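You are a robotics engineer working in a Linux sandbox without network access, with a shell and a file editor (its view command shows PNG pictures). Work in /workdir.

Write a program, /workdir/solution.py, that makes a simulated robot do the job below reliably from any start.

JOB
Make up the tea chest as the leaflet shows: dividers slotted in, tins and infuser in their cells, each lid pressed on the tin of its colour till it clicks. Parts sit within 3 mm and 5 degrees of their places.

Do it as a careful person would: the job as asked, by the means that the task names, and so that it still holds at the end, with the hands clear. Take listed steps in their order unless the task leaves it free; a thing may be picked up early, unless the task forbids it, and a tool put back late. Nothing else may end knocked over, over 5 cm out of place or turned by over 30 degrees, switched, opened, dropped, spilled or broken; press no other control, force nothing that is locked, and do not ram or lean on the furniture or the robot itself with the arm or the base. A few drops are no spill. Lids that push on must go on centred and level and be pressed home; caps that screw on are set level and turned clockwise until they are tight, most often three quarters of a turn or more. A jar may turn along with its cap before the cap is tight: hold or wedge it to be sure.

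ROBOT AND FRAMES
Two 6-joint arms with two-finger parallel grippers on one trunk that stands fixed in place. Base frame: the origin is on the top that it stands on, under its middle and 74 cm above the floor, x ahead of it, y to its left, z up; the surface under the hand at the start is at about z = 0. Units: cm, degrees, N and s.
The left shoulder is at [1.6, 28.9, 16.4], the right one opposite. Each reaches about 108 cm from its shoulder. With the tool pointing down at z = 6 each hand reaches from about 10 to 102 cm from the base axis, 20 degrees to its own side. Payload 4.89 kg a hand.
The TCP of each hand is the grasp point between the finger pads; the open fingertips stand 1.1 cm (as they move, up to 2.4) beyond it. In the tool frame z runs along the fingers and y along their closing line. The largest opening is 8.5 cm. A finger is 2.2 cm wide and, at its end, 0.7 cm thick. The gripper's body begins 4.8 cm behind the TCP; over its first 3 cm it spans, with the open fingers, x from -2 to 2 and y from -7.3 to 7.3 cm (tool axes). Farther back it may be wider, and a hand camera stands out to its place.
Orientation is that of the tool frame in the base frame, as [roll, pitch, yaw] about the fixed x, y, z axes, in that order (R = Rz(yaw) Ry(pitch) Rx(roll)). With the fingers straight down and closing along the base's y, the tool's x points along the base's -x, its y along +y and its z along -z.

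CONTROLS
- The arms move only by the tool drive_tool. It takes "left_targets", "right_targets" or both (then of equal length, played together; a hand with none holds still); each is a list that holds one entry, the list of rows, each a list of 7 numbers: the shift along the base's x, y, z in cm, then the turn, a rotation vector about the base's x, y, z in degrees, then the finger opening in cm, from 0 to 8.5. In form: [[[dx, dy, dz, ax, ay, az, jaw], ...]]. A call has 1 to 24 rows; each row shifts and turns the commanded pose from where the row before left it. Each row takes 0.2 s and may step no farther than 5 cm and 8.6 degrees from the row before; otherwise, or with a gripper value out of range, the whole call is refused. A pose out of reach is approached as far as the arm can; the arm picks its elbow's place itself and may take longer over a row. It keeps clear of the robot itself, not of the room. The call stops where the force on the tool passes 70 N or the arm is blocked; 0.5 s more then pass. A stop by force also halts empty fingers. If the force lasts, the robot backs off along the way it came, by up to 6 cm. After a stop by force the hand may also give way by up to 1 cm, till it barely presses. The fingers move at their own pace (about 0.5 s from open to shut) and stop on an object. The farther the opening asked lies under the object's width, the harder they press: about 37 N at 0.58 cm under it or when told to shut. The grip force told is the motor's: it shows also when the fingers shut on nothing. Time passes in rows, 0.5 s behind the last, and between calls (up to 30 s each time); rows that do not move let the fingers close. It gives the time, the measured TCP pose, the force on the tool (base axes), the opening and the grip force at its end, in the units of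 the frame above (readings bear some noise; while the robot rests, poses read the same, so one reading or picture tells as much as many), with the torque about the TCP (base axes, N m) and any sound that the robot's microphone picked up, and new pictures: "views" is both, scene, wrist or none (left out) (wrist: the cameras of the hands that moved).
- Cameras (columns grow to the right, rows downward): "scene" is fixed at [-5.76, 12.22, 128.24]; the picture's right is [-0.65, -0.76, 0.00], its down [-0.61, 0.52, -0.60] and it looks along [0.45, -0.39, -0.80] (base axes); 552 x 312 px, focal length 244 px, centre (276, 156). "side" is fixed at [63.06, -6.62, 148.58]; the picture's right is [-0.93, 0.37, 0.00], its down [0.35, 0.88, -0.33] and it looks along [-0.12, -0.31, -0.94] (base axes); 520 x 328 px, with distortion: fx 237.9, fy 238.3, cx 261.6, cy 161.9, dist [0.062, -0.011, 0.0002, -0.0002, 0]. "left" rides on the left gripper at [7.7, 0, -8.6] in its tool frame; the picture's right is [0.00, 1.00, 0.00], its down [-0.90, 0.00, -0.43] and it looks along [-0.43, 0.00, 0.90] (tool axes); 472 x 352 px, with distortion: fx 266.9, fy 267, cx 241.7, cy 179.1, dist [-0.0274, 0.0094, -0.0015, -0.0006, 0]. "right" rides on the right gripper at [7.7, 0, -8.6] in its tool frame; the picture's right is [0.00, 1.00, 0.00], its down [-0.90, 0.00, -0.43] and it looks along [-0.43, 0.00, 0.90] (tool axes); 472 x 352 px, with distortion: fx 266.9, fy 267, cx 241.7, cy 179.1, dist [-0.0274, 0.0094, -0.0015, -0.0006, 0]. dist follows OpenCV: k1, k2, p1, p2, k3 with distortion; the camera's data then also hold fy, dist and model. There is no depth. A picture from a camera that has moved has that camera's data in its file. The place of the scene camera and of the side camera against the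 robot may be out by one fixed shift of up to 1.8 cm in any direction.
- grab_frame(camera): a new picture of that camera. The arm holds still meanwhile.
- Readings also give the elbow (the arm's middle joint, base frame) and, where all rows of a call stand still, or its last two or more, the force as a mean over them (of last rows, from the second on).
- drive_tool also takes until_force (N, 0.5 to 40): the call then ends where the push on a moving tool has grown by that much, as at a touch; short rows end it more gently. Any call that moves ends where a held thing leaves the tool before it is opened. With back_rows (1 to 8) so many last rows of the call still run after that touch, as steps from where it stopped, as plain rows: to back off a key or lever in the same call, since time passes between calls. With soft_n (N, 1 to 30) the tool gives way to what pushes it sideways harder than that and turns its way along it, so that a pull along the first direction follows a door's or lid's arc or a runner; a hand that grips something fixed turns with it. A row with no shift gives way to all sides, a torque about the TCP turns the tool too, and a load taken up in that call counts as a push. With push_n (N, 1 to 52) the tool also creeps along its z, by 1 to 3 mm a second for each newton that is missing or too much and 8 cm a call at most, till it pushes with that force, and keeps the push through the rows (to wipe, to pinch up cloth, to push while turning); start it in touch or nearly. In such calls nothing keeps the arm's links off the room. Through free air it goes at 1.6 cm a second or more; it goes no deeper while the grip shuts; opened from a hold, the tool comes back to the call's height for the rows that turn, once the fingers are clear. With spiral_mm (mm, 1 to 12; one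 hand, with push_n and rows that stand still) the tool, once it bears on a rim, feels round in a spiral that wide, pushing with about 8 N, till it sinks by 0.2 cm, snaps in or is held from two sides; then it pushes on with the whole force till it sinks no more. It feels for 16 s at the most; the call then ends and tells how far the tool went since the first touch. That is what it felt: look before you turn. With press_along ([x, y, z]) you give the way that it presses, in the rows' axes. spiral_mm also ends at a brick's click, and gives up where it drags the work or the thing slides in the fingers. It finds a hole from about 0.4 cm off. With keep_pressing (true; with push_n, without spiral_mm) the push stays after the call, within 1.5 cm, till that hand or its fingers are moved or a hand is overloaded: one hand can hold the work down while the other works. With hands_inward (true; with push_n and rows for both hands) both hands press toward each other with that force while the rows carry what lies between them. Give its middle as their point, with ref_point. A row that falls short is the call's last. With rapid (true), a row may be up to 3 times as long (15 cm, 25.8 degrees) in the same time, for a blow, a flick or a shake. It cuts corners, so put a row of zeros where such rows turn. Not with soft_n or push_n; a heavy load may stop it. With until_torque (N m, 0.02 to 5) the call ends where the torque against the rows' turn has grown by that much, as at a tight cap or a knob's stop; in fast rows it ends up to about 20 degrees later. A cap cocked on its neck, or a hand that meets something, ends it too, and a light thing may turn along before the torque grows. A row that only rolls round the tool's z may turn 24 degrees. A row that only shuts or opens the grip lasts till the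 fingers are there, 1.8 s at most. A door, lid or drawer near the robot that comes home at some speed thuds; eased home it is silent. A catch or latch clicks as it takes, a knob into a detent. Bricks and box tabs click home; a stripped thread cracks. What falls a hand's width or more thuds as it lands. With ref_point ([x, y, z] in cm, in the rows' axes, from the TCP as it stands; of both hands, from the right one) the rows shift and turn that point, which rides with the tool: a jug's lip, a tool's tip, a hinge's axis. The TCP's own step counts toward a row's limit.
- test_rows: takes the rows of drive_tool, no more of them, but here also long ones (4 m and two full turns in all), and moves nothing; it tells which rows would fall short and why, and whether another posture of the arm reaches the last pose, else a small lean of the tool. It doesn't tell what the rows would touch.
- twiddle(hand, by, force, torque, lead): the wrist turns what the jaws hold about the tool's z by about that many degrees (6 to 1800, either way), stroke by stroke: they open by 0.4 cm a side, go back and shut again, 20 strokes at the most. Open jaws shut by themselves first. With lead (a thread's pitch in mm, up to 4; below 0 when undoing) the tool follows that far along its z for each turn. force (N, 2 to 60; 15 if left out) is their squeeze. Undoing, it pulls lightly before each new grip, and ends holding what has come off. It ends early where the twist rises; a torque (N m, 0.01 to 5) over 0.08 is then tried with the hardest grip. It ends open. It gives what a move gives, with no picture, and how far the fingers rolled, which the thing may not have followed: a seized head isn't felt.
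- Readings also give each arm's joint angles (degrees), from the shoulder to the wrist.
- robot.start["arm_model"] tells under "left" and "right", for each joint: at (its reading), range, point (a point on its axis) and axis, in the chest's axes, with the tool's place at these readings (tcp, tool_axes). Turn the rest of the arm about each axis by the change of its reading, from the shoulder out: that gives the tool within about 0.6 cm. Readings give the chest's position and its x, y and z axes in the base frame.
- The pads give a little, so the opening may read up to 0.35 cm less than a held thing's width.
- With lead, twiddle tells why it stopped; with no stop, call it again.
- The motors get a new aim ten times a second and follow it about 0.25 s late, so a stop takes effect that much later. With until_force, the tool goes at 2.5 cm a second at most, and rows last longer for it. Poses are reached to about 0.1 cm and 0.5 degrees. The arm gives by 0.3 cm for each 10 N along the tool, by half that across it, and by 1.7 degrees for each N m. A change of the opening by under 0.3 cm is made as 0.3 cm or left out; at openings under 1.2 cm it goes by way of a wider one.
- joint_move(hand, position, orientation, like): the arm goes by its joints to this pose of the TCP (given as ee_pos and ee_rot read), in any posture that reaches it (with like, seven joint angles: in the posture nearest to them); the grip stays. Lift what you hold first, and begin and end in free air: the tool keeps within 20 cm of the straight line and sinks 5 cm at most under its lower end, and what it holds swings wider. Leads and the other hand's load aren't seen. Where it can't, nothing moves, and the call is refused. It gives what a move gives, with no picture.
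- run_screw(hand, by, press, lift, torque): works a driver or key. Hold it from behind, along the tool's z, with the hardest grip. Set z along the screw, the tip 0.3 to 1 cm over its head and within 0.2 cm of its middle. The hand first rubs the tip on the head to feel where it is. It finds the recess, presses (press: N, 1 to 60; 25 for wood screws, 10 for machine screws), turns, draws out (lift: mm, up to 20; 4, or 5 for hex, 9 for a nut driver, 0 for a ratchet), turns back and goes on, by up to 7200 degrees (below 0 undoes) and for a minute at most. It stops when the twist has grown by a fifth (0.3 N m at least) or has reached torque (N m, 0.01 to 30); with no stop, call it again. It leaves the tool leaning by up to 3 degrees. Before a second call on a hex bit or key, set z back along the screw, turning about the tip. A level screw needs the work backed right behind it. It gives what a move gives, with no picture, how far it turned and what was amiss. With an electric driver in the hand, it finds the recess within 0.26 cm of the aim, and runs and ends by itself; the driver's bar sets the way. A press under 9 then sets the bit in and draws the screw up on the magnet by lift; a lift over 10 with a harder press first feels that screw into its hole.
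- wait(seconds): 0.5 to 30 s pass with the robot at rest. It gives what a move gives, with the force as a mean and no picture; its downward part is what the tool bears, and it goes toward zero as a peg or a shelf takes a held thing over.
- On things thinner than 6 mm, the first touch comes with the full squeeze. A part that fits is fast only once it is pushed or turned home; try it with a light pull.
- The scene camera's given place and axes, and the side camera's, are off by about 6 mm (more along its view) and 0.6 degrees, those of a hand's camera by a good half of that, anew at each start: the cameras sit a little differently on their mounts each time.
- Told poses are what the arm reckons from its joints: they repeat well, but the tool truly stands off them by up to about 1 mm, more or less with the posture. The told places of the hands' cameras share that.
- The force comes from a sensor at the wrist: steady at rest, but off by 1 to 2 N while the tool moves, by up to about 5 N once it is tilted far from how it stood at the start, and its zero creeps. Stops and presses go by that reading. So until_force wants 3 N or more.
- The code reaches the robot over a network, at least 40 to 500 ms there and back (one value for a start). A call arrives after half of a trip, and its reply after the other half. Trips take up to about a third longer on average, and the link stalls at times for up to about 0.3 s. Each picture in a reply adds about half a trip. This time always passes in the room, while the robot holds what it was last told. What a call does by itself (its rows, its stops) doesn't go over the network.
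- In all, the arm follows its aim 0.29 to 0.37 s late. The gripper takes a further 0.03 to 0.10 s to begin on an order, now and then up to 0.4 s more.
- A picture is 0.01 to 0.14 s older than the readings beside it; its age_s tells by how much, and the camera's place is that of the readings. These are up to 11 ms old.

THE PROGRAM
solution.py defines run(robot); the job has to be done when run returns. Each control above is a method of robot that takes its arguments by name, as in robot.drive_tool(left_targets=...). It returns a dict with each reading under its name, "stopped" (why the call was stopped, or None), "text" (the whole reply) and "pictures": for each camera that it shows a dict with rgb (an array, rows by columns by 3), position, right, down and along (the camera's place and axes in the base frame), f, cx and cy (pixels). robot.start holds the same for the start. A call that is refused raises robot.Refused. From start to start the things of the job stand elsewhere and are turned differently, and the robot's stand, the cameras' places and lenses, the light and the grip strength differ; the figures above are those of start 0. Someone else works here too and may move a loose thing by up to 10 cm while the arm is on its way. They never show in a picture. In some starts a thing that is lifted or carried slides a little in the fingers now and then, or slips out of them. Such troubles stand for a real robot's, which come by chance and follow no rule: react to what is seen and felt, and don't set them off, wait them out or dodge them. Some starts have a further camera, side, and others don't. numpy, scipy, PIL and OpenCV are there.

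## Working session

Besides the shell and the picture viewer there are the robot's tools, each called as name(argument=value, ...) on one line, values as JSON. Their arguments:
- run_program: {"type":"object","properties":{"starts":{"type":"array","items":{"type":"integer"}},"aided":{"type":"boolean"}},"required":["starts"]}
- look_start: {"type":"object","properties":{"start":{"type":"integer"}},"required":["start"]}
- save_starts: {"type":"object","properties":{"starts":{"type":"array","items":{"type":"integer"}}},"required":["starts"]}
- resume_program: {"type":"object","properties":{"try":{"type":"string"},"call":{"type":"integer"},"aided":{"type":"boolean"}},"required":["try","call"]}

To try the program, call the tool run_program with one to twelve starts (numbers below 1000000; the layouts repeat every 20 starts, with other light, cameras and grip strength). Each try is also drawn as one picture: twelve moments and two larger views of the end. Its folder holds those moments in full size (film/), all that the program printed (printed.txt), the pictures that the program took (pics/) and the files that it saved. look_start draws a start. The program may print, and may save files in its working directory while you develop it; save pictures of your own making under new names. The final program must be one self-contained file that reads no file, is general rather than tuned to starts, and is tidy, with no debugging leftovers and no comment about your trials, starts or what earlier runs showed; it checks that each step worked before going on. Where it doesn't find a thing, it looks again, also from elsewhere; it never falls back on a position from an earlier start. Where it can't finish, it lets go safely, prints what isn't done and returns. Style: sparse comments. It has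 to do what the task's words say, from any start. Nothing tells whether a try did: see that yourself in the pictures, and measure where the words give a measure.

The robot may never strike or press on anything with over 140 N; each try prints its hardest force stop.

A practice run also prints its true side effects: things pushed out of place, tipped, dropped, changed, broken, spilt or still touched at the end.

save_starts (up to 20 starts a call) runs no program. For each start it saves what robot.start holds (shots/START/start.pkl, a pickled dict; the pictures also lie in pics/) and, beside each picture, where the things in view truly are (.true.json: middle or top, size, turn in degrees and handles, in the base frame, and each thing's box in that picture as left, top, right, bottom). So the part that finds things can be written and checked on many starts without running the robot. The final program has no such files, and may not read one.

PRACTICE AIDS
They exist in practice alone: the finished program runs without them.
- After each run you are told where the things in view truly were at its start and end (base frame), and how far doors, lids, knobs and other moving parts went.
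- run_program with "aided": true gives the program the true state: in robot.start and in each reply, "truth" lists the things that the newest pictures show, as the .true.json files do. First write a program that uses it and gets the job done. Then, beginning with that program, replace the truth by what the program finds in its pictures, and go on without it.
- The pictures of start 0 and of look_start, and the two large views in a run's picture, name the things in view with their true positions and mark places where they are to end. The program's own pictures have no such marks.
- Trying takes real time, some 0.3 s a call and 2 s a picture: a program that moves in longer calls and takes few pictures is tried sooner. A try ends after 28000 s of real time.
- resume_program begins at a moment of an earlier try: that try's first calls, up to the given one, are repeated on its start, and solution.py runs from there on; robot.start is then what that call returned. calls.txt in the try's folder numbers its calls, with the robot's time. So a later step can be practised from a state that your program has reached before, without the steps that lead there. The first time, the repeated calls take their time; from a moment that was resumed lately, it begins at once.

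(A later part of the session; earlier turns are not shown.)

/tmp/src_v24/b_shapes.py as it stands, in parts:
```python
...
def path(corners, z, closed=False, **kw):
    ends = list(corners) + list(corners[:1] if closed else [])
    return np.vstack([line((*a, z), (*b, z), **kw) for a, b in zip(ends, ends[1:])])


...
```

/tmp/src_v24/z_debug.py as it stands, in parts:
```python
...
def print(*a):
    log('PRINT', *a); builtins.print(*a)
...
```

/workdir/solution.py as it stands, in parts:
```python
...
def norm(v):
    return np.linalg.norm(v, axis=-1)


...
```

View /workdir/runs/046_start94/film.png

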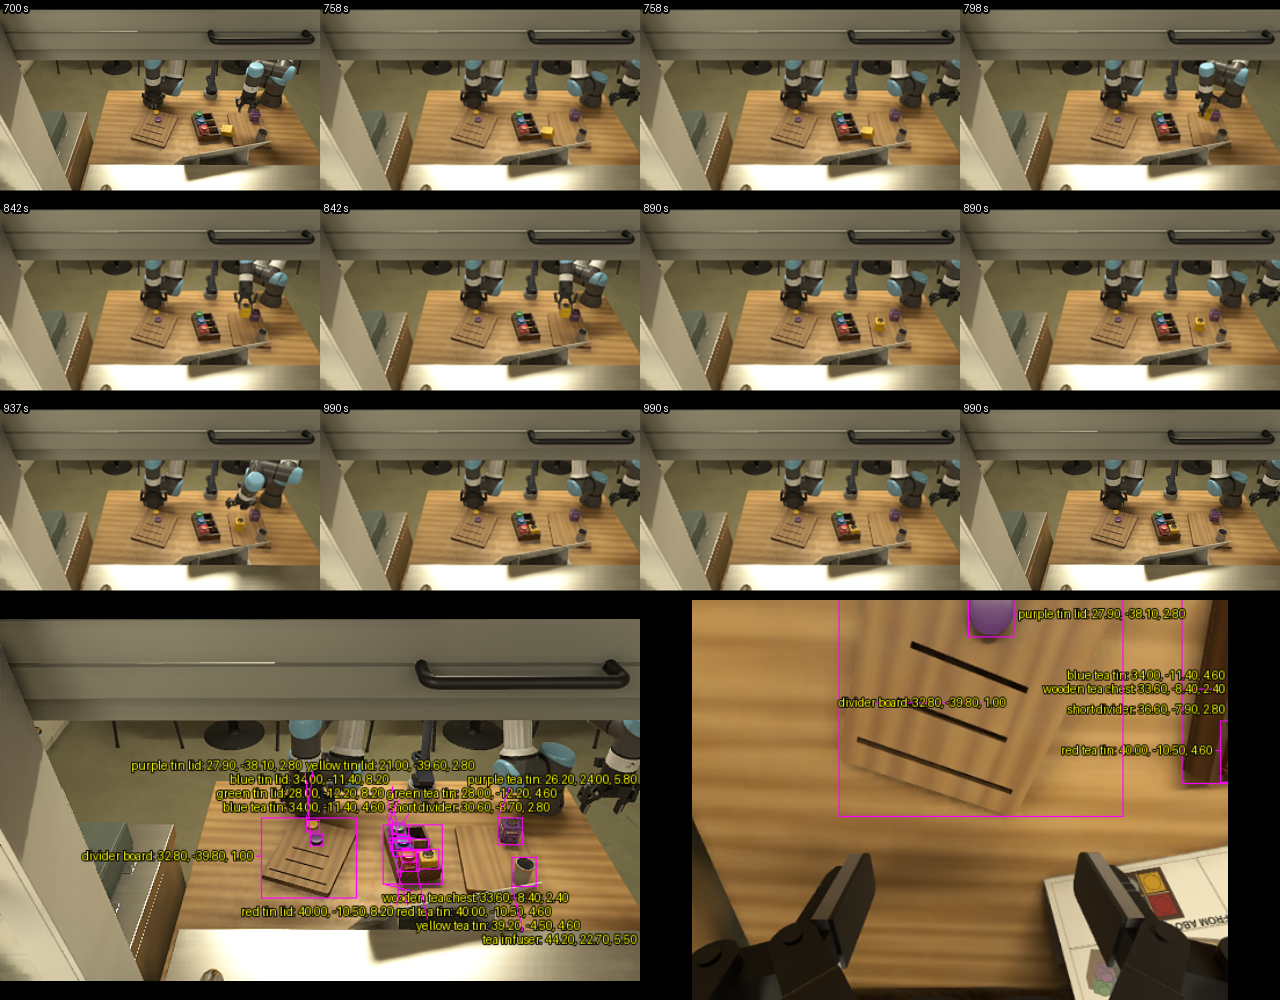

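```bash
cd /workdir && diff /tmp/final_v23.py solution.py; grep -n "open(\|pickle\|truth\|import " solution.py; python -m pyflakes solution.py 2>&1 | head
```

```text
139a140
> CROSSWISE = 80
146c147,148
<     holds: fingertips' x and z and the tool's lean. depth: how far it sinks into its place.
---
>     holds, slanted_holds: fingertips' x and z and the tool's lean, for when it stands and when it has fallen.
>     depth: how far it sinks into its place.
216c218
<     slanted_holds = [(-0.4, 3.6, 50), (-0.6, 3.8, 62), (0.4, 3.6, -42)]
---
>     slanted_holds = [(-0.4, 3.6, 50), (-0.6, 3.8, 62), (0.4, 3.6, -42), (-0.4, 3.4, CROSSWISE), (0.4, 3.4, -CROSSWISE)]
256c258
<     slanted_holds = [(-0.3, 3.2, 50), (-0.4, 3.4, 62), (0.3, 3.2, -42)]
---
>     slanted_holds = [(-0.3, 3.2, 50), (-0.4, 3.4, 62), (0.3, 3.2, -42), (-0.4, 3.2, CROSSWISE), (0.4, 3.2, -CROSSWISE)]
270c272,275
<     """The plan of a shape that has fallen on its side; stances: its poses in that plan; foot: its lowest paint."""
---
>     """The plan of a shape that has fallen on its side; foot: its lowest paint.
> 
>     stances, leanings: its poses in that plan when it lies level and, unless it is round, when an edge props it up.
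>     """
278a284,285
>         tilts = [pose(0, 0, r, 0, *tilt) @ pose(z=-r) for tilt in ((20, 0), (-20, 0), (0, 20), (0, -20))]
>         self.leanings = [tilt @ stance for tilt in tilts for stance in self.stances if shape.period]
680c687
< LEAFLET, TRIES = 27, 14
---
> LEAFLET, HAND, TRIES = 27, 21, 14
718a726,728
>     def hold(self, x, z, lean):
>         return pose(x, 0, z, 0, lean) @ DOWN @ pose(z=-tip_reach(self.width))
> 
747c757
<     def others(self, *but, near=None):
---
>     def others(self, *but, near=None, within=13):
749c759
<         return [(s, T) for s, T in out if near is None or norm(T[:2, 3] - near[:2, 3]) < 13 + s.half[0]]
---
>         return [(s, T) for s, T in out if near is None or norm(T[:2, 3] - near[:2, 3]) < within + s.half[0]]
759c769
<         hang = max(2.5, part.local[2, 3] + 0.5 if part else 0)
---
>         hang = max(2.5, part.local[2, 3] + (0.5 if part.local[2, 2] < -0.8 else 3.5) if part else 0)
817c827
<         """Shapes and poses that a thing may have, each with a handicap; once handled, it may have fallen."""
---
>         """Shapes and poses that a thing may have, with their play and handicap; once handled, it may have fallen."""
821c831
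<                 search = thing.colour, level, low, high, others if level < RIM else []
---
>                 search, handicap = (thing.colour, level, low, high, others if level < RIM else []), 0.04 * rank
824c834
<                         yield shape, T @ turn, 0.04 * rank
---
>                         yield shape, T @ turn, shape.play, handicap
826,827c836,839
<                     for T, stance in itertools.product(candidates(views, Lying(shape), *search), Lying(shape).stances):
<                         yield shape, T @ stance, 0.04 * rank + 0.05
---
>                     lying = Lying(shape)
>                     for T in candidates(views, lying, *search):
>                         yield from ((shape, T @ stance, RESTING, handicap + 0.05) for stance in lying.stances)
>                         yield from ((shape, at_height(T, 1) @ stance, PROPPED, 0.16) for stance in lying.leanings)
831,833c843,845
<         for shape, T, handicap in self.guesses(thing, views, low, high):
<             reaches = (4, 2, 2) if upright(T) and shape.play is RESTING else (6, 4, 3, 2, 2)
<             T, share, seen = fit(views, shape, T, shape.play, self.others(thing, near=T), reaches)
---
>         for shape, T, play, handicap in self.guesses(thing, views, low, high):
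>             reaches = (4, 2, 2) if upright(T) and play is RESTING else (6, 4, 3, 2, 2)
>             T, share, seen = fit(views, shape, T, play, self.others(thing, near=T), reaches)
951c963,964
<         here, there, plans = self.others(part, near=part.pose), self.others(part, near=goal), []
---
>         here, there = (self.others(part, near=T, within=HAND) for T in (part.pose, goal))
>         plans = []
955,956c968,970
<                 hold = pose(x, 0, z, 0, lean) @ DOWN @ pose(z=-tip_reach(part.width))
<                 put = min(self.strain(arm, goal @ turn @ hold, part.width + 0.4, there) for turn in part.turns())
---
>                 hold = part.hold(x, z, lean)
>                 puts = (self.strain(arm, goal @ turn @ hold, part.width + 0.4, there) for turn in part.turns())
>                 put = 15 if abs(lean) == CROSSWISE else min(puts)
959c973
<                     if T[2, 2] < -0.5 and abs(T[2, 1]) < 0.2:
---
>                     if T[2, 2] < -0.5 and abs(T[2, 1]) < 0.5:
1010a1025,1040
>     def bed(self, part):
>         """A pose on its side, where it last stood, that leaves a hand the room to stand the part up."""
>         arm, there = part.carrier, self.others(part, near=part.origin, within=HAND)
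>         sides = [Lying(part.shape).stances[0] @ turn for turn in part.turns()]
>         held, slanted = inv(part.local), part.hold(*part.shape.slanted_holds[1])
>         now, then = (min(sides, key=lambda side: (side @ hold)[2, 2]) for hold in (held, slanted))
> 
>         def cost(T):
>             return sum(self.strain(arm, T @ tool, part.width + 1.4, there) for tool in (now @ held, then @ slanted))
> 
>         self.make_room(arm)
>         for T in sorted((part.origin @ pose(yaw=a) for a in range(0, 360, 30)), key=cost):
>             if arm.reaches(*self.way(arm, T @ now @ held)):
>                 return T @ now
>         raise Trouble('there is no room to lay it down')
> 
1012,1013c1042,1044
<         """Put a held part back where it last stood."""
<         arm, spot = part.carrier, part.origin @ self.way_in(part, part.origin)[0]
---
>         """Put a held part back where it last stood: upright, unless it is held crosswise."""
>         arm, crosswise = part.carrier, part.shape.slanted_holds and abs(part.local[2, 2]) < 0.3
>         spot = self.bed(part) if crosswise else part.origin @ self.way_in(part, part.origin)[0]
1024c1055
<         there = self.others(part, near=place)
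---
>         there = self.others(part, near=place, within=HAND)
1:import itertools
2:import math
4:import cv2
5:import numpy as np
6:from scipy import fft
7:from scipy.spatial.transform import Rotation
python3.13: No module named pyflakes
```

run_program(starts=[80,81,82,83,84,85,86,87,88,89])

```text
start 80: the program ran to its end; ended at 941 s after 462 calls; force stops 0; side effects: none; picture: runs/047_start80/film.png
truly, at the start (base frame, cm): wooden tea chest middle [36.3, -8.1, 2.4], turned 0.0 degrees; long divider middle [43.6, -39.7, 2.8], turned -106.0 degrees; short divider middle [33.1, -36.6, 2.8], turned -106.0 degrees; short divider middle [38.3, -38.1, 2.8], turned -106.0 degrees; red tea tin middle [23.9, 10.6, 5.8], turned -85.0 degrees; blue tea tin middle [32.0, 21.3, 5.8], turned -85.0 degrees; green tea tin middle [41.8, 12.1, 5.8], turned -85.0 degrees; yellow tea tin middle [32.8, 11.3, 5.8], turned -85.0 degrees; purple tea tin middle [23.0, 20.6, 5.8], turned -85.0 degrees; tea infuser middle [41.0, 22.1, 5.5], turned -85.0 degrees; red tin lid middle [26.0, -42.3, 2.8], turned -106.0 degrees; blue tin lid middle [23.4, -29.7, 2.8], turned -106.0 degrees; green tin lid middle [30.2, -27.9, 2.8], turned -106.0 degrees; yellow tin lid middle [21.3, -37.0, 2.8], turned -106.0 degrees; purple tin lid middle [28.1, -35.1, 2.8], turned -106.0 degrees; tea chest leaflet middle [64.6, -1.5, 13.3], turned -92.0 degrees
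truly, at the end (base frame, cm): wooden tea chest middle [36.3, -8.1, 2.4], turned 0.0 degrees; long divider middle [36.4, -8.1, 2.8], turned 0.0 degrees; short divider middle [33.3, -8.1, 2.8], turned 90.0 degrees; short divider middle [39.4, -8.0, 2.8], turned 90.0 degrees; red tea tin middle [30.2, -5.1, 4.6], turned -179.0 degrees; blue tea tin middle [36.3, -5.0, 4.6], turned -91.0 degrees; green tea tin middle [42.4, -5.0, 4.6], turned -90.0 degrees; yellow tea tin middle [30.2, -11.1, 4.6], turned -178.0 degrees; purple tea tin middle [42.4, -11.2, 4.6], turned -178.0 degrees; tea infuser middle [36.4, -11.1, 4.3], turned 152.0 degrees; red tin lid middle [30.2, -5.1, 8.2], turned -46.0 degrees; blue tin lid middle [36.3, -5.0, 8.2], turned -77.0 degrees; green tin lid middle [42.4, -5.0, 8.2], turned -76.0 degrees; yellow tin lid middle [30.2, -11.1, 8.2], turned -75.0 degrees; purple tin lid middle [42.4, -11.2, 8.2], turned -60.0 degrees; divider board middle [33.1, -36.6, 1.0], turned -106.0 degrees
short divider: it did not go in
The tea chest is made up.

start 81: the program ran to its end; ended at 913 s after 472 calls; force stops 0; side effects: none; picture: runs/047_start81/film.png
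truly, at the start (base frame, cm): wooden tea chest middle [32.5, -13.4, 2.4], turned 17.0 degrees; long divider middle [42.6, -38.6, 2.8], turned -85.0 degrees; short divider middle [31.7, -39.5, 2.8], turned -85.0 degrees; short divider middle [37.2, -39.0, 2.8], turned -85.0 degrees; red tea tin middle [23.2, 11.0, 5.8], turned -109.0 degrees; blue tea tin middle [34.9, 17.5, 5.8], turned -109.0 degrees; green tea tin middle [40.2, 5.2, 5.8], turned -109.0 degrees; yellow tea tin middle [31.7, 8.1, 5.8], turned -109.0 degrees; purple tea tin middle [26.4, 20.4, 5.8], turned -109.0 degrees; tea infuser middle [43.4, 14.6, 5.5], turned -109.0 degrees; red tin lid middle [27.1, -47.4, 2.8], turned -85.0 degrees; blue tin lid middle [20.2, -36.6, 2.8], turned -85.0 degrees; green tin lid middle [25.9, -32.4, 2.8], turned -85.0 degrees; yellow tin lid middle [20.8, -44.2, 2.8], turned -85.0 degrees; purple tin lid middle [26.5, -39.9, 2.8], turned -85.0 degrees; tea tin board middle [33.3, 12.8, 1.0], turned -109.0 degrees
truly, at the end (base frame, cm): wooden tea chest middle [32.5, -13.4, 2.4], turned 17.0 degrees; long divider middle [32.5, -13.4, 2.8], turned 17.0 degrees; short divider middle [35.4, -12.5, 2.8], turned 107.0 degrees; short divider middle [29.6, -14.3, 2.8], turned 107.0 degrees; red tea tin middle [25.8, -12.3, 4.6], turned -163.0 degrees; blue tea tin middle [31.5, -10.5, 4.6], turned -74.0 degrees; green tea tin middle [37.4, -8.7, 4.6], turned -73.0 degrees; yellow tea tin middle [27.6, -18.1, 4.6], turned -162.0 degrees; purple tea tin middle [39.3, -14.5, 4.6], turned -163.0 degrees; tea infuser middle [33.4, -16.3, 4.3], turned 148.0 degrees; red tin lid middle [25.8, -12.3, 8.2], turned -9.0 degrees; blue tin lid middle [31.5, -10.5, 8.2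], turned -70.0 degrees; green tin lid middle [37.4, -8.7, 8.2], turned -37.0 degrees; yellow tin lid middle [27.6, -18.1, 8.2], turned -52.0 degrees; purple tin lid middle [39.3, -14.5, 8.2], turned -22.0 degrees; divider board middle [31.7, -39.5, 1.0], turned -85.0 degrees
short divider: it slid in the fingers
blue lid: it slid in the fingers
The tea chest is made up.

start 82: the program ran to its end; ended at 870 s after 416 calls; force stops 0; side effects: none; picture: runs/047_start82/film.png
truly, at the start (base frame, cm): wooden tea chest middle [33.4, 0.5, 2.4], turned 94.0 degrees; long divider middle [43.6, -24.0, 2.8], turned -82.0 degrees; short divider middle [32.7, -25.5, 2.8], turned -82.0 degrees; short divider middle [38.1, -24.8, 2.8], turned -82.0 degrees; red tea tin middle [24.5, 18.9, 5.8], turned -85.0 degrees; blue tea tin middle [32.6, 29.6, 5.8], turned -85.0 degrees; green tea tin middle [42.4, 20.4, 5.8], turned -85.0 degrees; yellow tea tin middle [33.5, 19.7, 5.8], turned -85.0 degrees; purple tea tin middle [23.6, 28.8, 5.8], turned -85.0 degrees; tea infuser middle [41.6, 30.4, 5.5], turned -85.0 degrees; red tin lid middle [28.6, -33.7, 2.8], turned -82.0 degrees; blue tin lid middle [21.0, -23.3, 2.8], turned -82.0 degrees; green tin lid middle [26.5, -18.8, 2.8], turned -82.0 degrees; yellow tin lid middle [22.1, -30.9, 2.8], turned -82.0 degrees; purple tin lid middle [27.5, -26.3, 2.8], turned -82.0 degrees; tea chest leaflet middle [64.6, -8.1, 13.3], turned -92.0 degrees
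truly, at the end (base frame, cm): wooden tea chest middle [33.4, 0.5, 2.4], turned 94.0 degrees; long divider middle [33.3, 0.5, 2.8], turned 94.0 degrees; short divider middle [33.6, -2.5, 2.8], turned 4.0 degrees; short divider middle [33.2, 3.6, 2.8], turned 4.0 degrees; red tea tin middle [30.7, -5.8, 4.6], turned -176.0 degrees; blue tea tin middle [30.3, 0.4, 4.6], turned -177.0 degrees; green tea tin middle [30.0, 6.5, 4.6], turned -176.0 degrees; yellow tea tin middle [36.7, -5.5, 4.6], turned -85.0 degrees; purple tea tin middle [36.0, 6.8, 4.6], turned 4.0 degrees; tea infuser middle [36.4, 0.7, 4.3], turned -125.0 degrees; red tin lid middle [30.7, -5.8, 8.2], turned -32.0 degrees; blue tin lid middle [30.3, 0.4, 8.2], turned -49.0 degrees; green tin lid middle [30.0, 6.5, 8.2], turned -63.0 degrees; yellow tin lid middle [36.7, -5.5, 8.2], turned -77.0 degrees; purple tin lid middle [36.0, 6.8, 8.2], turned -32.0 degrees; divider board middle [32.7, -25.5, 1.0], turned -82.0 degrees
The tea chest is made up.

start 83: the program ran to its end; ended at 927 s after 424 calls; force stops 0; side effects: none; picture: runs/047_start83/film.png
truly, at the start (base frame, cm): wooden tea chest middle [35.0, 0.1, 2.4], turned 127.0 degrees; long divider middle [46.7, -26.9, 2.8], turned -88.0 degrees; short divider middle [35.7, -27.2, 2.8], turned -88.0 degrees; short divider middle [41.2, -27.1, 2.8], turned -88.0 degrees; red tea tin middle [25.0, 23.8, 5.8], turned -86.0 degrees; blue tea tin middle [33.3, 34.4, 5.8], turned -86.0 degrees; green tea tin middle [43.0, 25.0, 5.8], turned -86.0 degrees; yellow tea tin middle [34.0, 24.4, 5.8], turned -86.0 degrees; purple tea tin middle [24.3, 33.8, 5.8], turned -86.0 degrees; tea infuser middle [42.3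, 35.0, 5.5], turned -86.0 degrees; red tin lid middle [30.8, -34.9, 2.8], turned -88.0 degrees; blue tin lid middle [24.4, -23.8, 2.8], turned -88.0 degrees; green tin lid middle [30.3, -19.9, 2.8], turned -88.0 degrees; yellow tin lid middle [24.6, -31.4, 2.8], turned -88.0 degrees; purple tin lid middle [30.5, -27.4, 2.8], turned -88.0 degrees; tea chest leaflet middle [63.4, -6.3, 13.3], turned -89.0 degrees
truly, at the end (base frame, cm): wooden tea chest middle [35.0, 0.1, 2.4], turned 127.0 degrees; long divider middle [35.1, 0.1, 2.8], turned -53.0 degrees; short divider middle [36.9, -2.3, 2.8], turned -143.0 degrees; short divider middle [33.2, 2.6, 2.8], turned -143.0 degrees; red tea tin middle [36.3, -6.6, 4.6], turned -143.0 degrees; blue tea tin middle [32.6, -1.7, 4.6], turned -144.0 degrees; green tea tin middle [29.0, 3.2, 4.6], turned -142.0 degrees; yellow tea tin middle [41.2, -3.0, 4.6], turned -52.0 degrees; purple tea tin middle [33.8, 6.8, 4.6], turned 38.0 degrees; tea infuser middle [37.4, 2.0, 4.3], turned -111.0 degrees; red tin lid middle [36.3, -6.6, 8.2], turned -36.0 degrees; blue tin lid middle [32.6, -1.7, 8.2], turned -37.0 degrees; green tin lid middle [29.0, 3.2, 8.2], turned -35.0 degrees; yellow tin lid middle [41.2, -3.0, 8.2], turned -43.0 degrees; purple tin lid middle [33.8, 6.8, 8.2], turned -27.0 degrees; tea tin board middle [33.6, 29.4, 1.0], turned -86.0 degrees
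short divider: it slid in the fingers
The tea chest is made up.

start 84: the program ran to its end; ended at 1011 s after 469 calls; force stops 0; side effects: none; picture: runs/047_start84/film.png
truly, at the start (base frame, cm): wooden tea chest middle [31.6, 0.2, 2.4], turned -86.0 degrees; long divider middle [43.3, -24.6, 2.8], turned -93.0 degrees; short divider middle [32.3, -24.1, 2.8], turned -93.0 degrees; short divider middle [37.8, -24.3, 2.8], turned -93.0 degrees; red tea tin middle [24.2, 25.4, 5.8], turned -96.0 degrees; blue tea tin middle [34.2, 34.4, 5.8], turned -96.0 degrees; green tea tin middle [42.1, 23.5, 5.8], turned -96.0 degrees; yellow tea tin middle [33.2, 24.4, 5.8], turned -96.0 degrees; purple tea tin middle [25.3, 35.3, 5.8], turned -96.0 degrees; tea infuser middle [43.2, 33.4, 5.5], turned -96.0 degrees; red tin lid middle [26.7, -31.4, 2.8], turned -93.0 degrees; blue tin lid middle [21.2, -19.8, 2.8], turned -93.0 degrees; green tin lid middle [27.4, -16.4, 2.8], turned -93.0 degrees; yellow tin lid middle [20.9, -27.4, 2.8], turned -93.0 degrees; purple tin lid middle [27.1, -23.9, 2.8], turned -93.0 degrees; tea chest leaflet middle [62.6, -12.0, 13.3], turned -103.0 degrees
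truly, at the end (base frame, cm): wooden tea chest middle [31.6, 0.2, 2.4], turned -86.0 degrees; long divider middle [31.6, 0.2, 2.8], turned -86.0 degrees; short divider middle [31.4, 3.2, 2.8], turned -176.0 degrees; short divider middle [31.8, -2.8, 2.8], turned -176.0 degrees; red tea tin middle [34.2, 6.5, 4.6], turned -86.0 degrees; blue tea tin middle [34.7, 0.4, 4.6], turned -176.0 degrees; green tea tin middle [35.1, -5.7, 4.6], turned -176.0 degrees; yellow tea tin middle [28.1, 6.0, 4.6], turned -85.0 degrees; purple tea tin middle [29.0, -6.2, 4.6], turned -86.0 degrees; tea infuser middle [28.6, -0.1, 4.3], turned -151.0 degrees; red tin lid middle [34.2, 6.5, 8.2], turned -51.0 degrees; blue tin lid middle [34.7, 0.4, 8.2], turned -88.0 degrees; green tin lid middle [35.1, -5.7, 8.2], turned -88.0 degrees; yellow tin lid middle [28.1, 6.0, 8.2], turned -72.0 degrees; purple tin lid middle [29.0, -6.2, 8.2], turned -73.0 degrees; tea tin board middle [33.7, 29.4, 1.0], turned -96.0 degrees
purple tin: stopped in row 8 (left hand): the held thing left the tool; the commanded pose is now the measured one
The tea chest is made up.

start 85: the program ran to its end; ended at 1316 s after 629 calls; force stops 0; side effects: none; picture: runs/047_start85/film.png
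truly, at the start (base frame, cm): wooden tea chest middle [32.2, -7.0, 2.4], turned 110.0 degrees; long divider middle [43.0, -37.7, 2.8], turned -100.0 degrees; short divider middle [32.2, -35.8, 2.8], turned -100.0 degrees; short divider middle [37.6, -36.7, 2.8], turned -100.0 degrees; red tea tin middle [25.8, 15.8, 5.8], turned -74.0 degrees; blue tea tin middle [31.7, 27.9, 5.8], turned -74.0 degrees; green tea tin middle [43.1, 20.8, 5.8], turned -74.0 degrees; yellow tea tin middle [34.5, 18.3, 5.8], turned -74.0 degrees; purple tea tin middle [23.0, 25.4, 5.8], turned -74.0 degrees; tea infuser middle [40.3, 30.4, 5.5], turned -74.0 degrees; red tin lid middle [25.8, -42.2, 2.8], turned -100.0 degrees; blue tin lid middle [21.8, -30.1, 2.8], turned -100.0 degrees; green tin lid middle [28.4, -27.5, 2.8], turned -100.0 degrees; yellow tin lid middle [20.5, -37.5, 2.8], turned -100.0 degrees; purple tin lid middle [27.1, -34.8, 2.8], turned -100.0 degrees; tea chest leaflet middle [66.3, -8.7, 13.3], turned -92.0 degrees
truly, at the end (base frame, cm): wooden tea chest middle [32.2, -7.0, 2.4], turned 110.0 degrees; long divider middle [32.2, -7.0, 2.8], turned 110.0 degrees; short divider middle [33.3, -9.9, 2.8], turned 20.0 degrees; short divider middle [31.1, -4.2, 2.8], turned 20.0 degrees; red tea tin middle [31.5, -13.8, 4.6], turned -160.0 degrees; blue tea tin middle [29.4, -8.0, 4.6], turned -161.0 degrees; green tea tin middle [27.3, -2.3, 4.6], turned -160.0 degrees; yellow tea tin middle [37.2, -11.8, 4.6], turned -70.0 degrees; purple tea tin middle [33.0, -0.3, 4.6], turned 20.0 degrees; tea infuser middle [35.1, -6.0, 4.3], turned -99.0 degrees; red tin lid middle [31.5, -13.8, 8.2], turned -46.0 degrees; blue tin lid middle [29.4, -8.0, 8.2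], turned -84.0 degrees; green tin lid middle [27.3, -2.3, 8.2], turned -51.0 degrees; yellow tin lid middle [37.2, -11.8, 8.2], turned -95.0 degrees; purple tin lid middle [33.0, -0.3, 8.2], turned -49.0 degrees; divider board middle [32.2, -35.8, 1.0], turned -100.0 degrees
green tin: stopped in row 8 (left hand): the held thing left the tool; the commanded pose is now the measured one
green tin: it slid in the fingers
green tin: stopped in row 7 (left hand): the held thing left the tool; the commanded pose is now the measured one
red lid: it slid in the fingers
green lid: it slid in the fingers
purple tin: stopped in row 6 (left hand): the held thing left the tool; the commanded pose is now the measured one
yellow lid: it did not go in
The tea chest is made up.

start 86: the program ran to its end; ended at 797 s after 380 calls; force stops 0; side effects: none; picture: runs/047_start86/film.png
truly, at the start (base frame, cm): wooden tea chest middle [32.5, 1.3, 2.4], turned 132.0 degrees; long divider middle [47.0, -28.3, 2.8], turned -91.0 degrees; short divider middle [36.0, -28.1, 2.8], turned -91.0 degrees; short divider middle [41.5, -28.2, 2.8], turned -91.0 degrees; red tea tin middle [26.3, 22.8, 5.8], turned -83.0 degrees; blue tea tin middle [34.0, 33.8, 5.8], turned -83.0 degrees; green tea tin middle [44.2, 25.0, 5.8], turned -83.0 degrees; yellow tea tin middle [35.2, 23.9, 5.8], turned -83.0 degrees; purple tea tin middle [25.1, 32.7, 5.8], turned -83.0 degrees; tea infuser middle [42.9, 35.0, 5.5], turned -83.0 degrees; red tin lid middle [30.7, -35.5, 2.8], turned -91.0 degrees; blue tin lid middle [24.9, -24.1, 2.8], turned -91.0 degrees; green tin lid middle [30.9, -20.5, 2.8], turned -91.0 degrees; yellow tin lid middle [24.7, -31.7, 2.8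], turned -91.0 degrees; purple tin lid middle [30.8, -28.0, 2.8], turned -91.0 degrees; tea chest leaflet middle [65.6, -4.1, 13.3], turned -92.0 degrees
truly, at the end (base frame, cm): wooden tea chest middle [32.5, 1.3, 2.4], turned 132.0 degrees; long divider middle [32.5, 1.3, 2.8], turned -48.0 degrees; short divider middle [34.5, -0.9, 2.8], turned -138.0 degrees; short divider middle [30.4, 3.6, 2.8], turned -137.0 degrees; red tea tin middle [34.3, -5.2, 4.6], turned -137.0 degrees; blue tea tin middle [30.3, -0.7, 4.6], turned -138.0 degrees; green tea tin middle [26.1, 3.7, 4.6], turned -137.0 degrees; yellow tea tin middle [38.9, -1.2, 4.6], turned -47.0 degrees; purple tea tin middle [30.6, 7.9, 4.6], turned -46.0 degrees; tea infuser middle [34.7, 3.4, 4.3], turned -101.0 degrees; red tin lid middle [34.3, -5.2, 8.2], turned -34.0 degrees; blue tin lid middle [30.3, -0.7, 8.2], turned -34.0 degrees; green tin lid middle [26.1, 3.7, 8.2], turned -33.0 degrees; yellow tin lid middle [38.9, -1.2, 8.2], turned -48.0 degrees; purple tin lid middle [30.6, 7.9, 8.2], turned -48.0 degrees; tea tin board middle [34.6, 28.9, 1.0], turned -83.0 degrees
The tea chest is made up.

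start 87: the program ran to its end; ended at 899 s after 444 calls; force stops 0; side effects: none; picture: runs/047_start87/film.png
truly, at the start (base frame, cm): wooden tea chest middle [31.5, 0.7, 2.4], turned 41.0 degrees; long divider middle [44.4, -31.9, 2.8], turned -105.0 degrees; short divider middle [33.8, -29.0, 2.8], turned -105.0 degrees; short divider middle [39.1, -30.5, 2.8], turned -105.0 degrees; red tea tin middle [23.0, 20.2, 5.8], turned -89.0 degrees; blue tea tin middle [31.9, 30.3, 5.8], turned -89.0 degrees; green tea tin middle [41.0, 20.4, 5.8], turned -89.0 degrees; yellow tea tin middle [32.0, 20.3, 5.8], turned -89.0 degrees; purple tea tin middle [22.9, 30.2, 5.8], turned -89.0 degrees; tea infuser middle [40.9, 30.4, 5.5], turned -89.0 degrees; red tin lid middle [26.8, -35.0, 2.8], turned -105.0 degrees; blue tin lid middle [23.9, -22.5, 2.8], turned -105.0 degrees; green tin lid middle [30.7, -20.5, 2.8], turned -105.0 degrees; yellow tin lid middle [22.0, -29.8, 2.8], turned -105.0 degrees; purple tin lid middle [28.7, -27.7, 2.8], turned -105.0 degrees; tea chest leaflet middle [65.5, -0.6, 13.3], turned -102.0 degrees
truly, at the end (base frame, cm): wooden tea chest middle [31.5, 0.7, 2.4], turned 41.0 degrees; long divider middle [31.5, 0.7, 2.8], turned -139.0 degrees; short divider middle [29.2, -1.4, 2.8], turned -49.0 degrees; short divider middle [33.8, 2.6, 2.8], turned -49.0 degrees; red tea tin middle [24.9, -1.0, 4.6], turned -139.0 degrees; blue tea tin middle [29.6, 3.0, 4.6], turned -48.0 degrees; green tea tin middle [34.2, 7.0, 4.6], turned -49.0 degrees; yellow tea tin middle [29.0, -5.7, 4.6], turned -140.0 degrees; purple tea tin middle [38.2, 2.4, 4.6], turned -50.0 degrees; tea infuser middle [33.5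, -1.7, 4.3], turned -93.0 degrees; red tin lid middle [24.9, -1.0, 8.2], turned -49.0 degrees; blue tin lid middle [29.6, 3.0, 8.2], turned -77.0 degrees; green tin lid middle [34.2, 7.0, 8.2], turned -79.0 degrees; yellow tin lid middle [29.0, -5.7, 8.2], turned -125.0 degrees; purple tin lid middle [38.2, 2.4, 8.2], turned -95.0 degrees; divider board middle [33.8, -29.0, 1.0], turned -105.0 degrees
short divider: it slid in the fingers
short divider: it slid in the fingers
The tea chest is made up.

start 88: the program ran to its end; ended at 912 s after 433 calls; force stops 0; side effects: none; picture: runs/047_start88/film.png
truly, at the start (base frame, cm): wooden tea chest middle [30.4, -11.9, 2.4], turned 148.0 degrees; long divider middle [43.2, -36.2, 2.8], turned -86.0 degrees; short divider middle [32.2, -37.0, 2.8], turned -86.0 degrees; short divider middle [37.7, -36.6, 2.8], turned -86.0 degrees; red tea tin middle [23.1, 16.2, 5.8], turned -107.0 degrees; blue tea tin middle [34.7, 23.1, 5.8], turned -107.0 degrees; green tea tin middle [40.3, 10.8, 5.8], turned -107.0 degrees; yellow tea tin middle [31.7, 13.5, 5.8], turned -107.0 degrees; purple tea tin middle [26.1, 25.8, 5.8], turned -107.0 degrees; tea infuser middle [43.3, 20.4, 5.5], turned -107.0 degrees; red tin lid middle [27.6, -44.9, 2.8], turned -86.0 degrees; blue tin lid middle [20.8, -34.0, 2.8], turned -86.0 degrees; green tin lid middle [26.5, -29.9, 2.8], turned -86.0 degrees; yellow tin lid middle [21.3, -41.6, 2.8], turned -86.0 degrees; purple tin lid middle [27.0, -37.4, 2.8], turned -86.0 degrees; tea chest leaflet middle [63.3, -10.3, 13.3], turned -87.0 degrees
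truly, at the end (base frame, cm): wooden tea chest middle [30.4, -11.9, 2.4], turned 148.0 degrees; long divider middle [30.4, -11.9, 2.8], turned -32.0 degrees; short divider middle [27.8, -10.3, 2.8], turned 58.0 degrees; short divider middle [33.0, -13.6, 2.8], turned 58.0 degrees; red tea tin middle [33.9, -17.7, 4.6], turned -122.0 degrees; blue tea tin middle [28.8, -14.6, 4.6], turned -123.0 degrees; green tea tin middle [23.7, -11.3, 4.6], turned -122.0 degrees; yellow tea tin middle [37.3, -12.6, 4.6], turned 148.0 degrees; purple tea tin middle [26.8, -6.0, 4.6], turned 149.0 degrees; tea infuser middle [32.0, -9.4, 4.3], turned -82.0 degrees; red tin lid middle [33.9, -17.7, 8.2], turned -28.0 degrees; blue tin lid middle [28.8, -14.6, 8.2], turned -88.0 degrees; green tin lid middle [23.7, -11.3, 8.2], turned -58.0 degrees; yellow tin lid middle [37.3, -12.6, 8.2], turned -52.0 degrees; purple tin lid middle [26.8, -6.0, 8.2], turned -27.0 degrees; divider board middle [32.2, -37.0, 1.0], turned -86.0 degrees
short divider: it slid in the fingers
The tea chest is made up.

start 89: the program ran to its end; ended at 896 s after 446 calls; force stops 0; side effects: none; picture: runs/047_start89/film.png
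truly, at the start (base frame, cm): wooden tea chest middle [38.3, 1.0, 2.4], turned 110.0 degrees; long divider middle [43.2, -28.8, 2.8], turned -92.0 degrees; short divider middle [32.2, -28.5, 2.8], turned -92.0 degrees; short divider middle [37.7, -28.6, 2.8], turned -92.0 degrees; red tea tin middle [24.6, 22.3, 5.8], turned -78.0 degrees; blue tea tin middle [31.3, 34.0, 5.8], turned -78.0 degrees; green tea tin middle [42.2, 26.2, 5.8], turned -78.0 degrees; yellow tea tin middle [33.4, 24.2, 5.8], turned -78.0 degrees; purple tea tin middle [22.5, 32.1, 5.8], turned -78.0 degrees; tea infuser middle [40.1, 35.9, 5.5], turned -78.0 degrees; red tin lid middle [26.8, -35.8, 2.8], turned -92.0 degrees; blue tin lid middle [21.2, -24.3, 2.8], turned -92.0 degrees; green tin lid middle [27.3, -20.8, 2.8], turned -92.0 degrees; yellow tin lid middle [20.9, -31.9, 2.8], turned -92.0 degrees; purple tin lid middle [27.0, -28.3, 2.8], turned -92.0 degrees; tea chest leaflet middle [63.5, -10.2, 13.3], turned -80.0 degrees
truly, at the end (base frame, cm): wooden tea chest middle [38.3, 1.0, 2.4], turned 110.0 degrees; long divider middle [38.3, 1.0, 2.8], turned -70.0 degrees; short divider middle [37.2, 3.9, 2.8], turned -160.0 degrees; short divider middle [39.4, -1.8, 2.8], turned -160.0 degrees; red tea tin middle [37.6, -5.8, 4.6], turned -159.0 degrees; blue tea tin middle [35.4, -0.1, 4.6], turned -160.0 degrees; green tea tin middle [33.4, 5.6, 4.6], turned -159.0 degrees; yellow tea tin middle [43.3, -3.8, 4.6], turned -68.0 degrees; purple tea tin middle [39.1, 7.8, 4.6], turned 21.0 degrees; tea infuser middle [41.2, 2.0, 4.3], turned -117.0 degrees; red tin lid middle [37.6, -5.8, 8.2], turned -41.0 degrees; blue tin lid middle [35.4, -0.1, 8.2], turned -56.0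 degrees; green tin lid middle [33.4, 5.6, 8.2], turned -56.0 degrees; yellow tin lid middle [43.3, -3.8, 8.2], turned -85.0 degrees; purple tin lid middle [39.1, 7.8, 8.2], turned -42.0 degrees; tea tin board middle [32.3, 29.1, 1.0], turned -78.0 degrees
short divider: it slid in the fingers
The tea chest is made up.
```

```bash
cd /workdir && cat > chk47.py <<'E'
import numpy as np
# chest, long, short, short, red, blue, green, yellow, purple (x,y,yaw), infuser (x,y); lids share their tins' x,y and are all at z 8.2
D={80:"36.3 -8.1 0|36.4 -8.1 0|33.3 -8.1 90|39.4 -8.0 90|30.2 -5.1 -179|36.3 -5.0 -91|42.4 -5.0 -90|30.2 -11.1 -178|42.4 -11.2 -178|36.4 -11.1",
81:"32.5 -13.4 17|32.5 -13.4 17|35.4 -12.5 107|29.6 -14.3 107|25.8 -12.3 -163|31.5 -10.5 -74|37.4 -8.7 -73|27.6 -18.1 -162|39.3 -14.5 -163|33.4 -16.3",
82:"33.4 0.5 94|33.3 0.5 94|33.6 -2.5 4|33.2 3.6 4|30.7 -5.8 -176|30.3 0.4 -177|30.0 6.5 -176|36.7 -5.5 -85|36.0 6.8 4|36.4 0.7",
83:"35.0 0.1 127|35.1 0.1 -53|36.9 -2.3 -143|33.2 2.6 -143|36.3 -6.6 -143|32.6 -1.7 -144|29.0 3.2 -142|41.2 -3.0 -52|33.8 6.8 38|37.4 2.0",
84:"31.6 0.2 -86|31.6 0.2 -86|31.4 3.2 -176|31.8 -2.8 -176|34.2 6.5 -86|34.7 0.4 -176|35.1 -5.7 -176|28.1 6.0 -85|29.0 -6.2 -86|28.6 -0.1",
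85:"32.2 -7.0 110|32.2 -7.0 110|33.3 -9.9 20|31.1 -4.2 20|31.5 -13.8 -160|29.4 -8.0 -161|27.3 -2.3 -160|37.2 -11.8 -70|33.0 -0.3 20|35.1 -6.0",
86:"32.5 1.3 132|32.5 1.3 -48|34.5 -0.9 -138|30.4 3.6 -137|34.3 -5.2 -137|30.3 -0.7 -138|26.1 3.7 -137|38.9 -1.2 -47|30.6 7.9 -46|34.7 3.4",
87:"31.5 0.7 41|31.5 0.7 -139|29.2 -1.4 -49|33.8 2.6 -49|24.9 -1.0 -139|29.6 3.0 -48|34.2 7.0 -49|29.0 -5.7 -140|38.2 2.4 -50|33.5 -1.7",
88:"30.4 -11.9 148|30.4 -11.9 -32|27.8 -10.3 58|33.0 -13.6 58|33.9 -17.7 -122|28.8 -14.6 -123|23.7 -11.3 -122|37.3 -12.6 148|26.8 -6.0 149|32.0 -9.4",
89:"38.3 1.0 110|38.3 1.0 -70|37.2 3.9 -160|39.4 -1.8 -160|37.6 -5.8 -159|35.4 -0.1 -160|33.4 5.6 -159|43.3 -3.8 -68|39.1 7.8 21|41.2 2.0"}
G=[[(0,0)],[(-.5,0),(.5,0)],[(-.5,0),(.5,0)],[(-1,.5)],[(0,.5)],[(1,.5)],[(-1,-.5)],[(1,-.5)],[(0,-.5)]]
for k,s in D.items():
    c,*P=[np.array(p.split(),float) for p in s.split('|')]; a=np.radians(c[2]); R=np.array([[np.cos(a),np.sin(a)],[-np.sin(a),np.cos(a)]])
    e=[min(np.linalg.norm(R@(p[:2]-c[:2])-6.1*np.array(g)) for g in gs)*10 for p,gs in zip(P,G)]
    print(k,'worst %.1f mm'%max(e),'%.0f deg'%max(abs((p[2]-c[2]+45)%90-45) for p in P[:-1]),np.round(e,1))
E
python chk47.py; cmp solution.py runs/047_start80/solution.py && echo "solution.py is the version that ran"; ls runs/047_start85/pics | grep png | awk -F_ '{print $1+0}' | sort -n | tr '\n' ' '
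```

```text
80 worst 1.1 mm 2 deg [1.  0.5 1.1 0.5 0.5 0.5 0.5 0.5 1.1]
81 worst 1.1 mm 1 deg [0.  0.2 0.2 0.4 1.1 0.4 0.4 0.8 0.2]
82 worst 2.1 mm 1 deg [1.  0.4 0.6 0.8 1.3 1.4 2.1 0.2 0.4]
83 worst 1.2 mm 1 deg [1.  0.7 0.7 0.7 0.5 1.2 1.1 0.4 0.7]
84 worst 1.0 mm 1 deg [0.  0.4 0.4 0.2 0.6 0.4 0.8 1.  1. ]
85 worst 1.2 mm 1 deg [0.  0.7 0.9 0.8 0.8 0.5 1.2 0.8 0.5]
86 worst 1.1 mm 2 deg [0.  0.8 0.7 0.8 0.8 1.1 0.5 0.9 0.9]
87 worst 1.4 mm 1 deg [0.  1.  1.  0.  1.  1.  1.4 1.  1. ]
88 worst 1.2 mm 1 deg [0.  0.2 0.8 0.6 1.1 1.  1.2 0.9 0.9]
89 worst 1.2 mm 2 deg [0.  0.7 0.9 0.8 0.7 1.  1.2 0.3 0.5]
solution.py is the version that ran
0 0 0 0 7 11 15 20 24 27 35 39 43 47 51 56 60 64 68 72 78 82 89 102 107 111 118 127 130 135 142 155 160 164 170 180 183 188 193 203 206 211 218 221 225 229 232 235 240 243 246 250 257 267 272 279 282 285 290 293 296 301 304 307 311 318 327 335 339 343 362 366 370 380 391 395 399 409 417 421 426 438 442 447 459 467 472 477 487 490 494 502 505 508 512 515 518 523 526 529 533 538 546 561 565 570 595 599 604 614 638 643 647 657 665 669 675 683 
```

View /workdir/runs/047_start85/film.png

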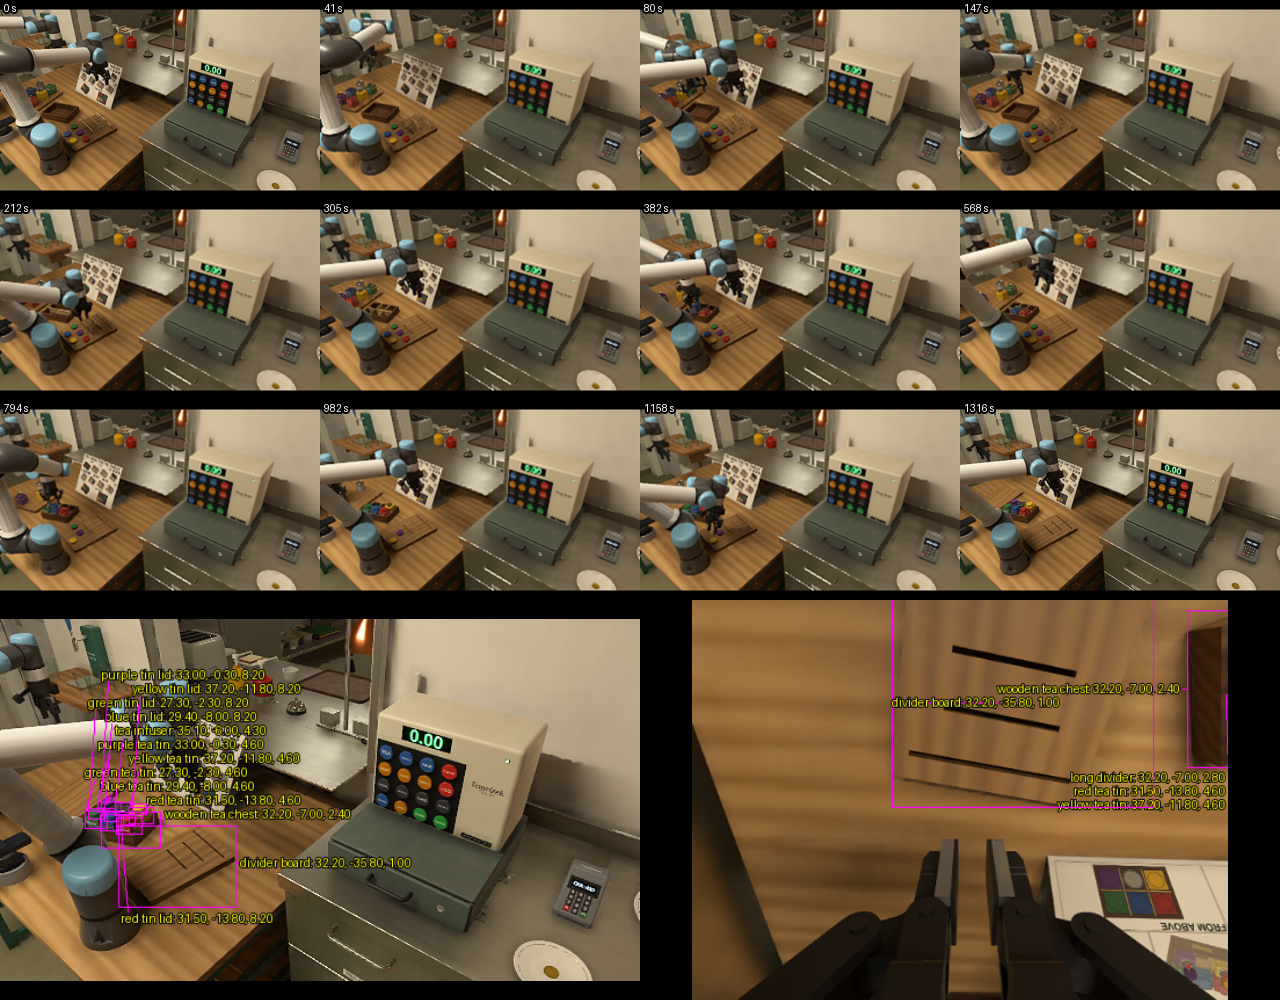

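```bash
cd /workdir && python - <<'E'
import glob,cv2,numpy as np,os
ims=[]
for s in range(80,90):
    fs=sorted(glob.glob(f'runs/047_start{s}/pics/*.png'),key=lambda f:int(os.path.basename(f).split('_')[0]))
    im=cv2.imread(fs[-1]); im=cv2.resize(im,(400,298)); cv2.putText(im,str(s),(5,22),0,0.8,(0,255,255),2); ims.append(im)
cv2.imwrite('v/ends.png',np.vstack([np.hstack(ims[:5]),np.hstack(ims[5:])]))
E
```

```text
(no output)
```

View /workdir/v/ends.png

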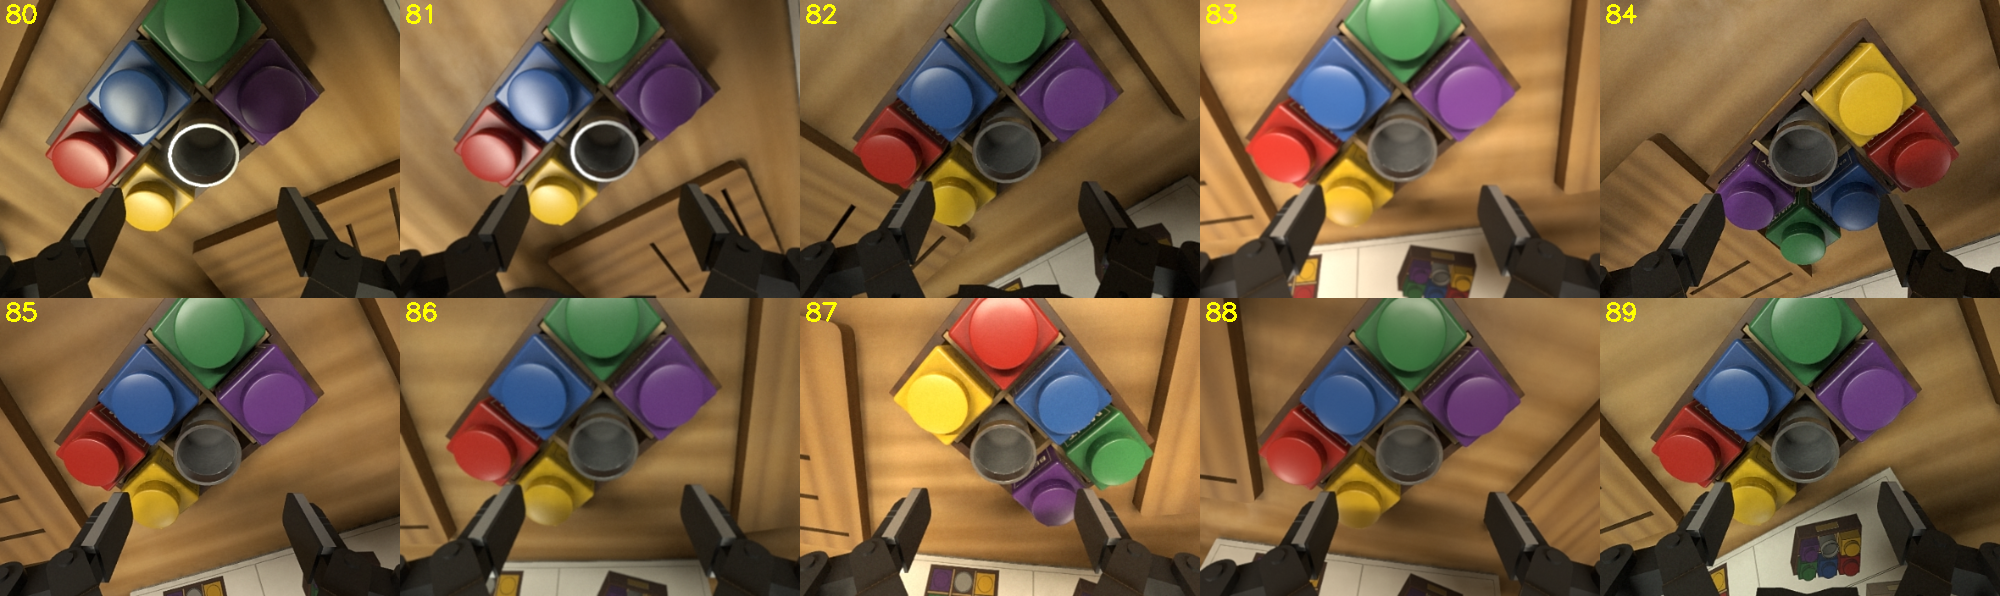

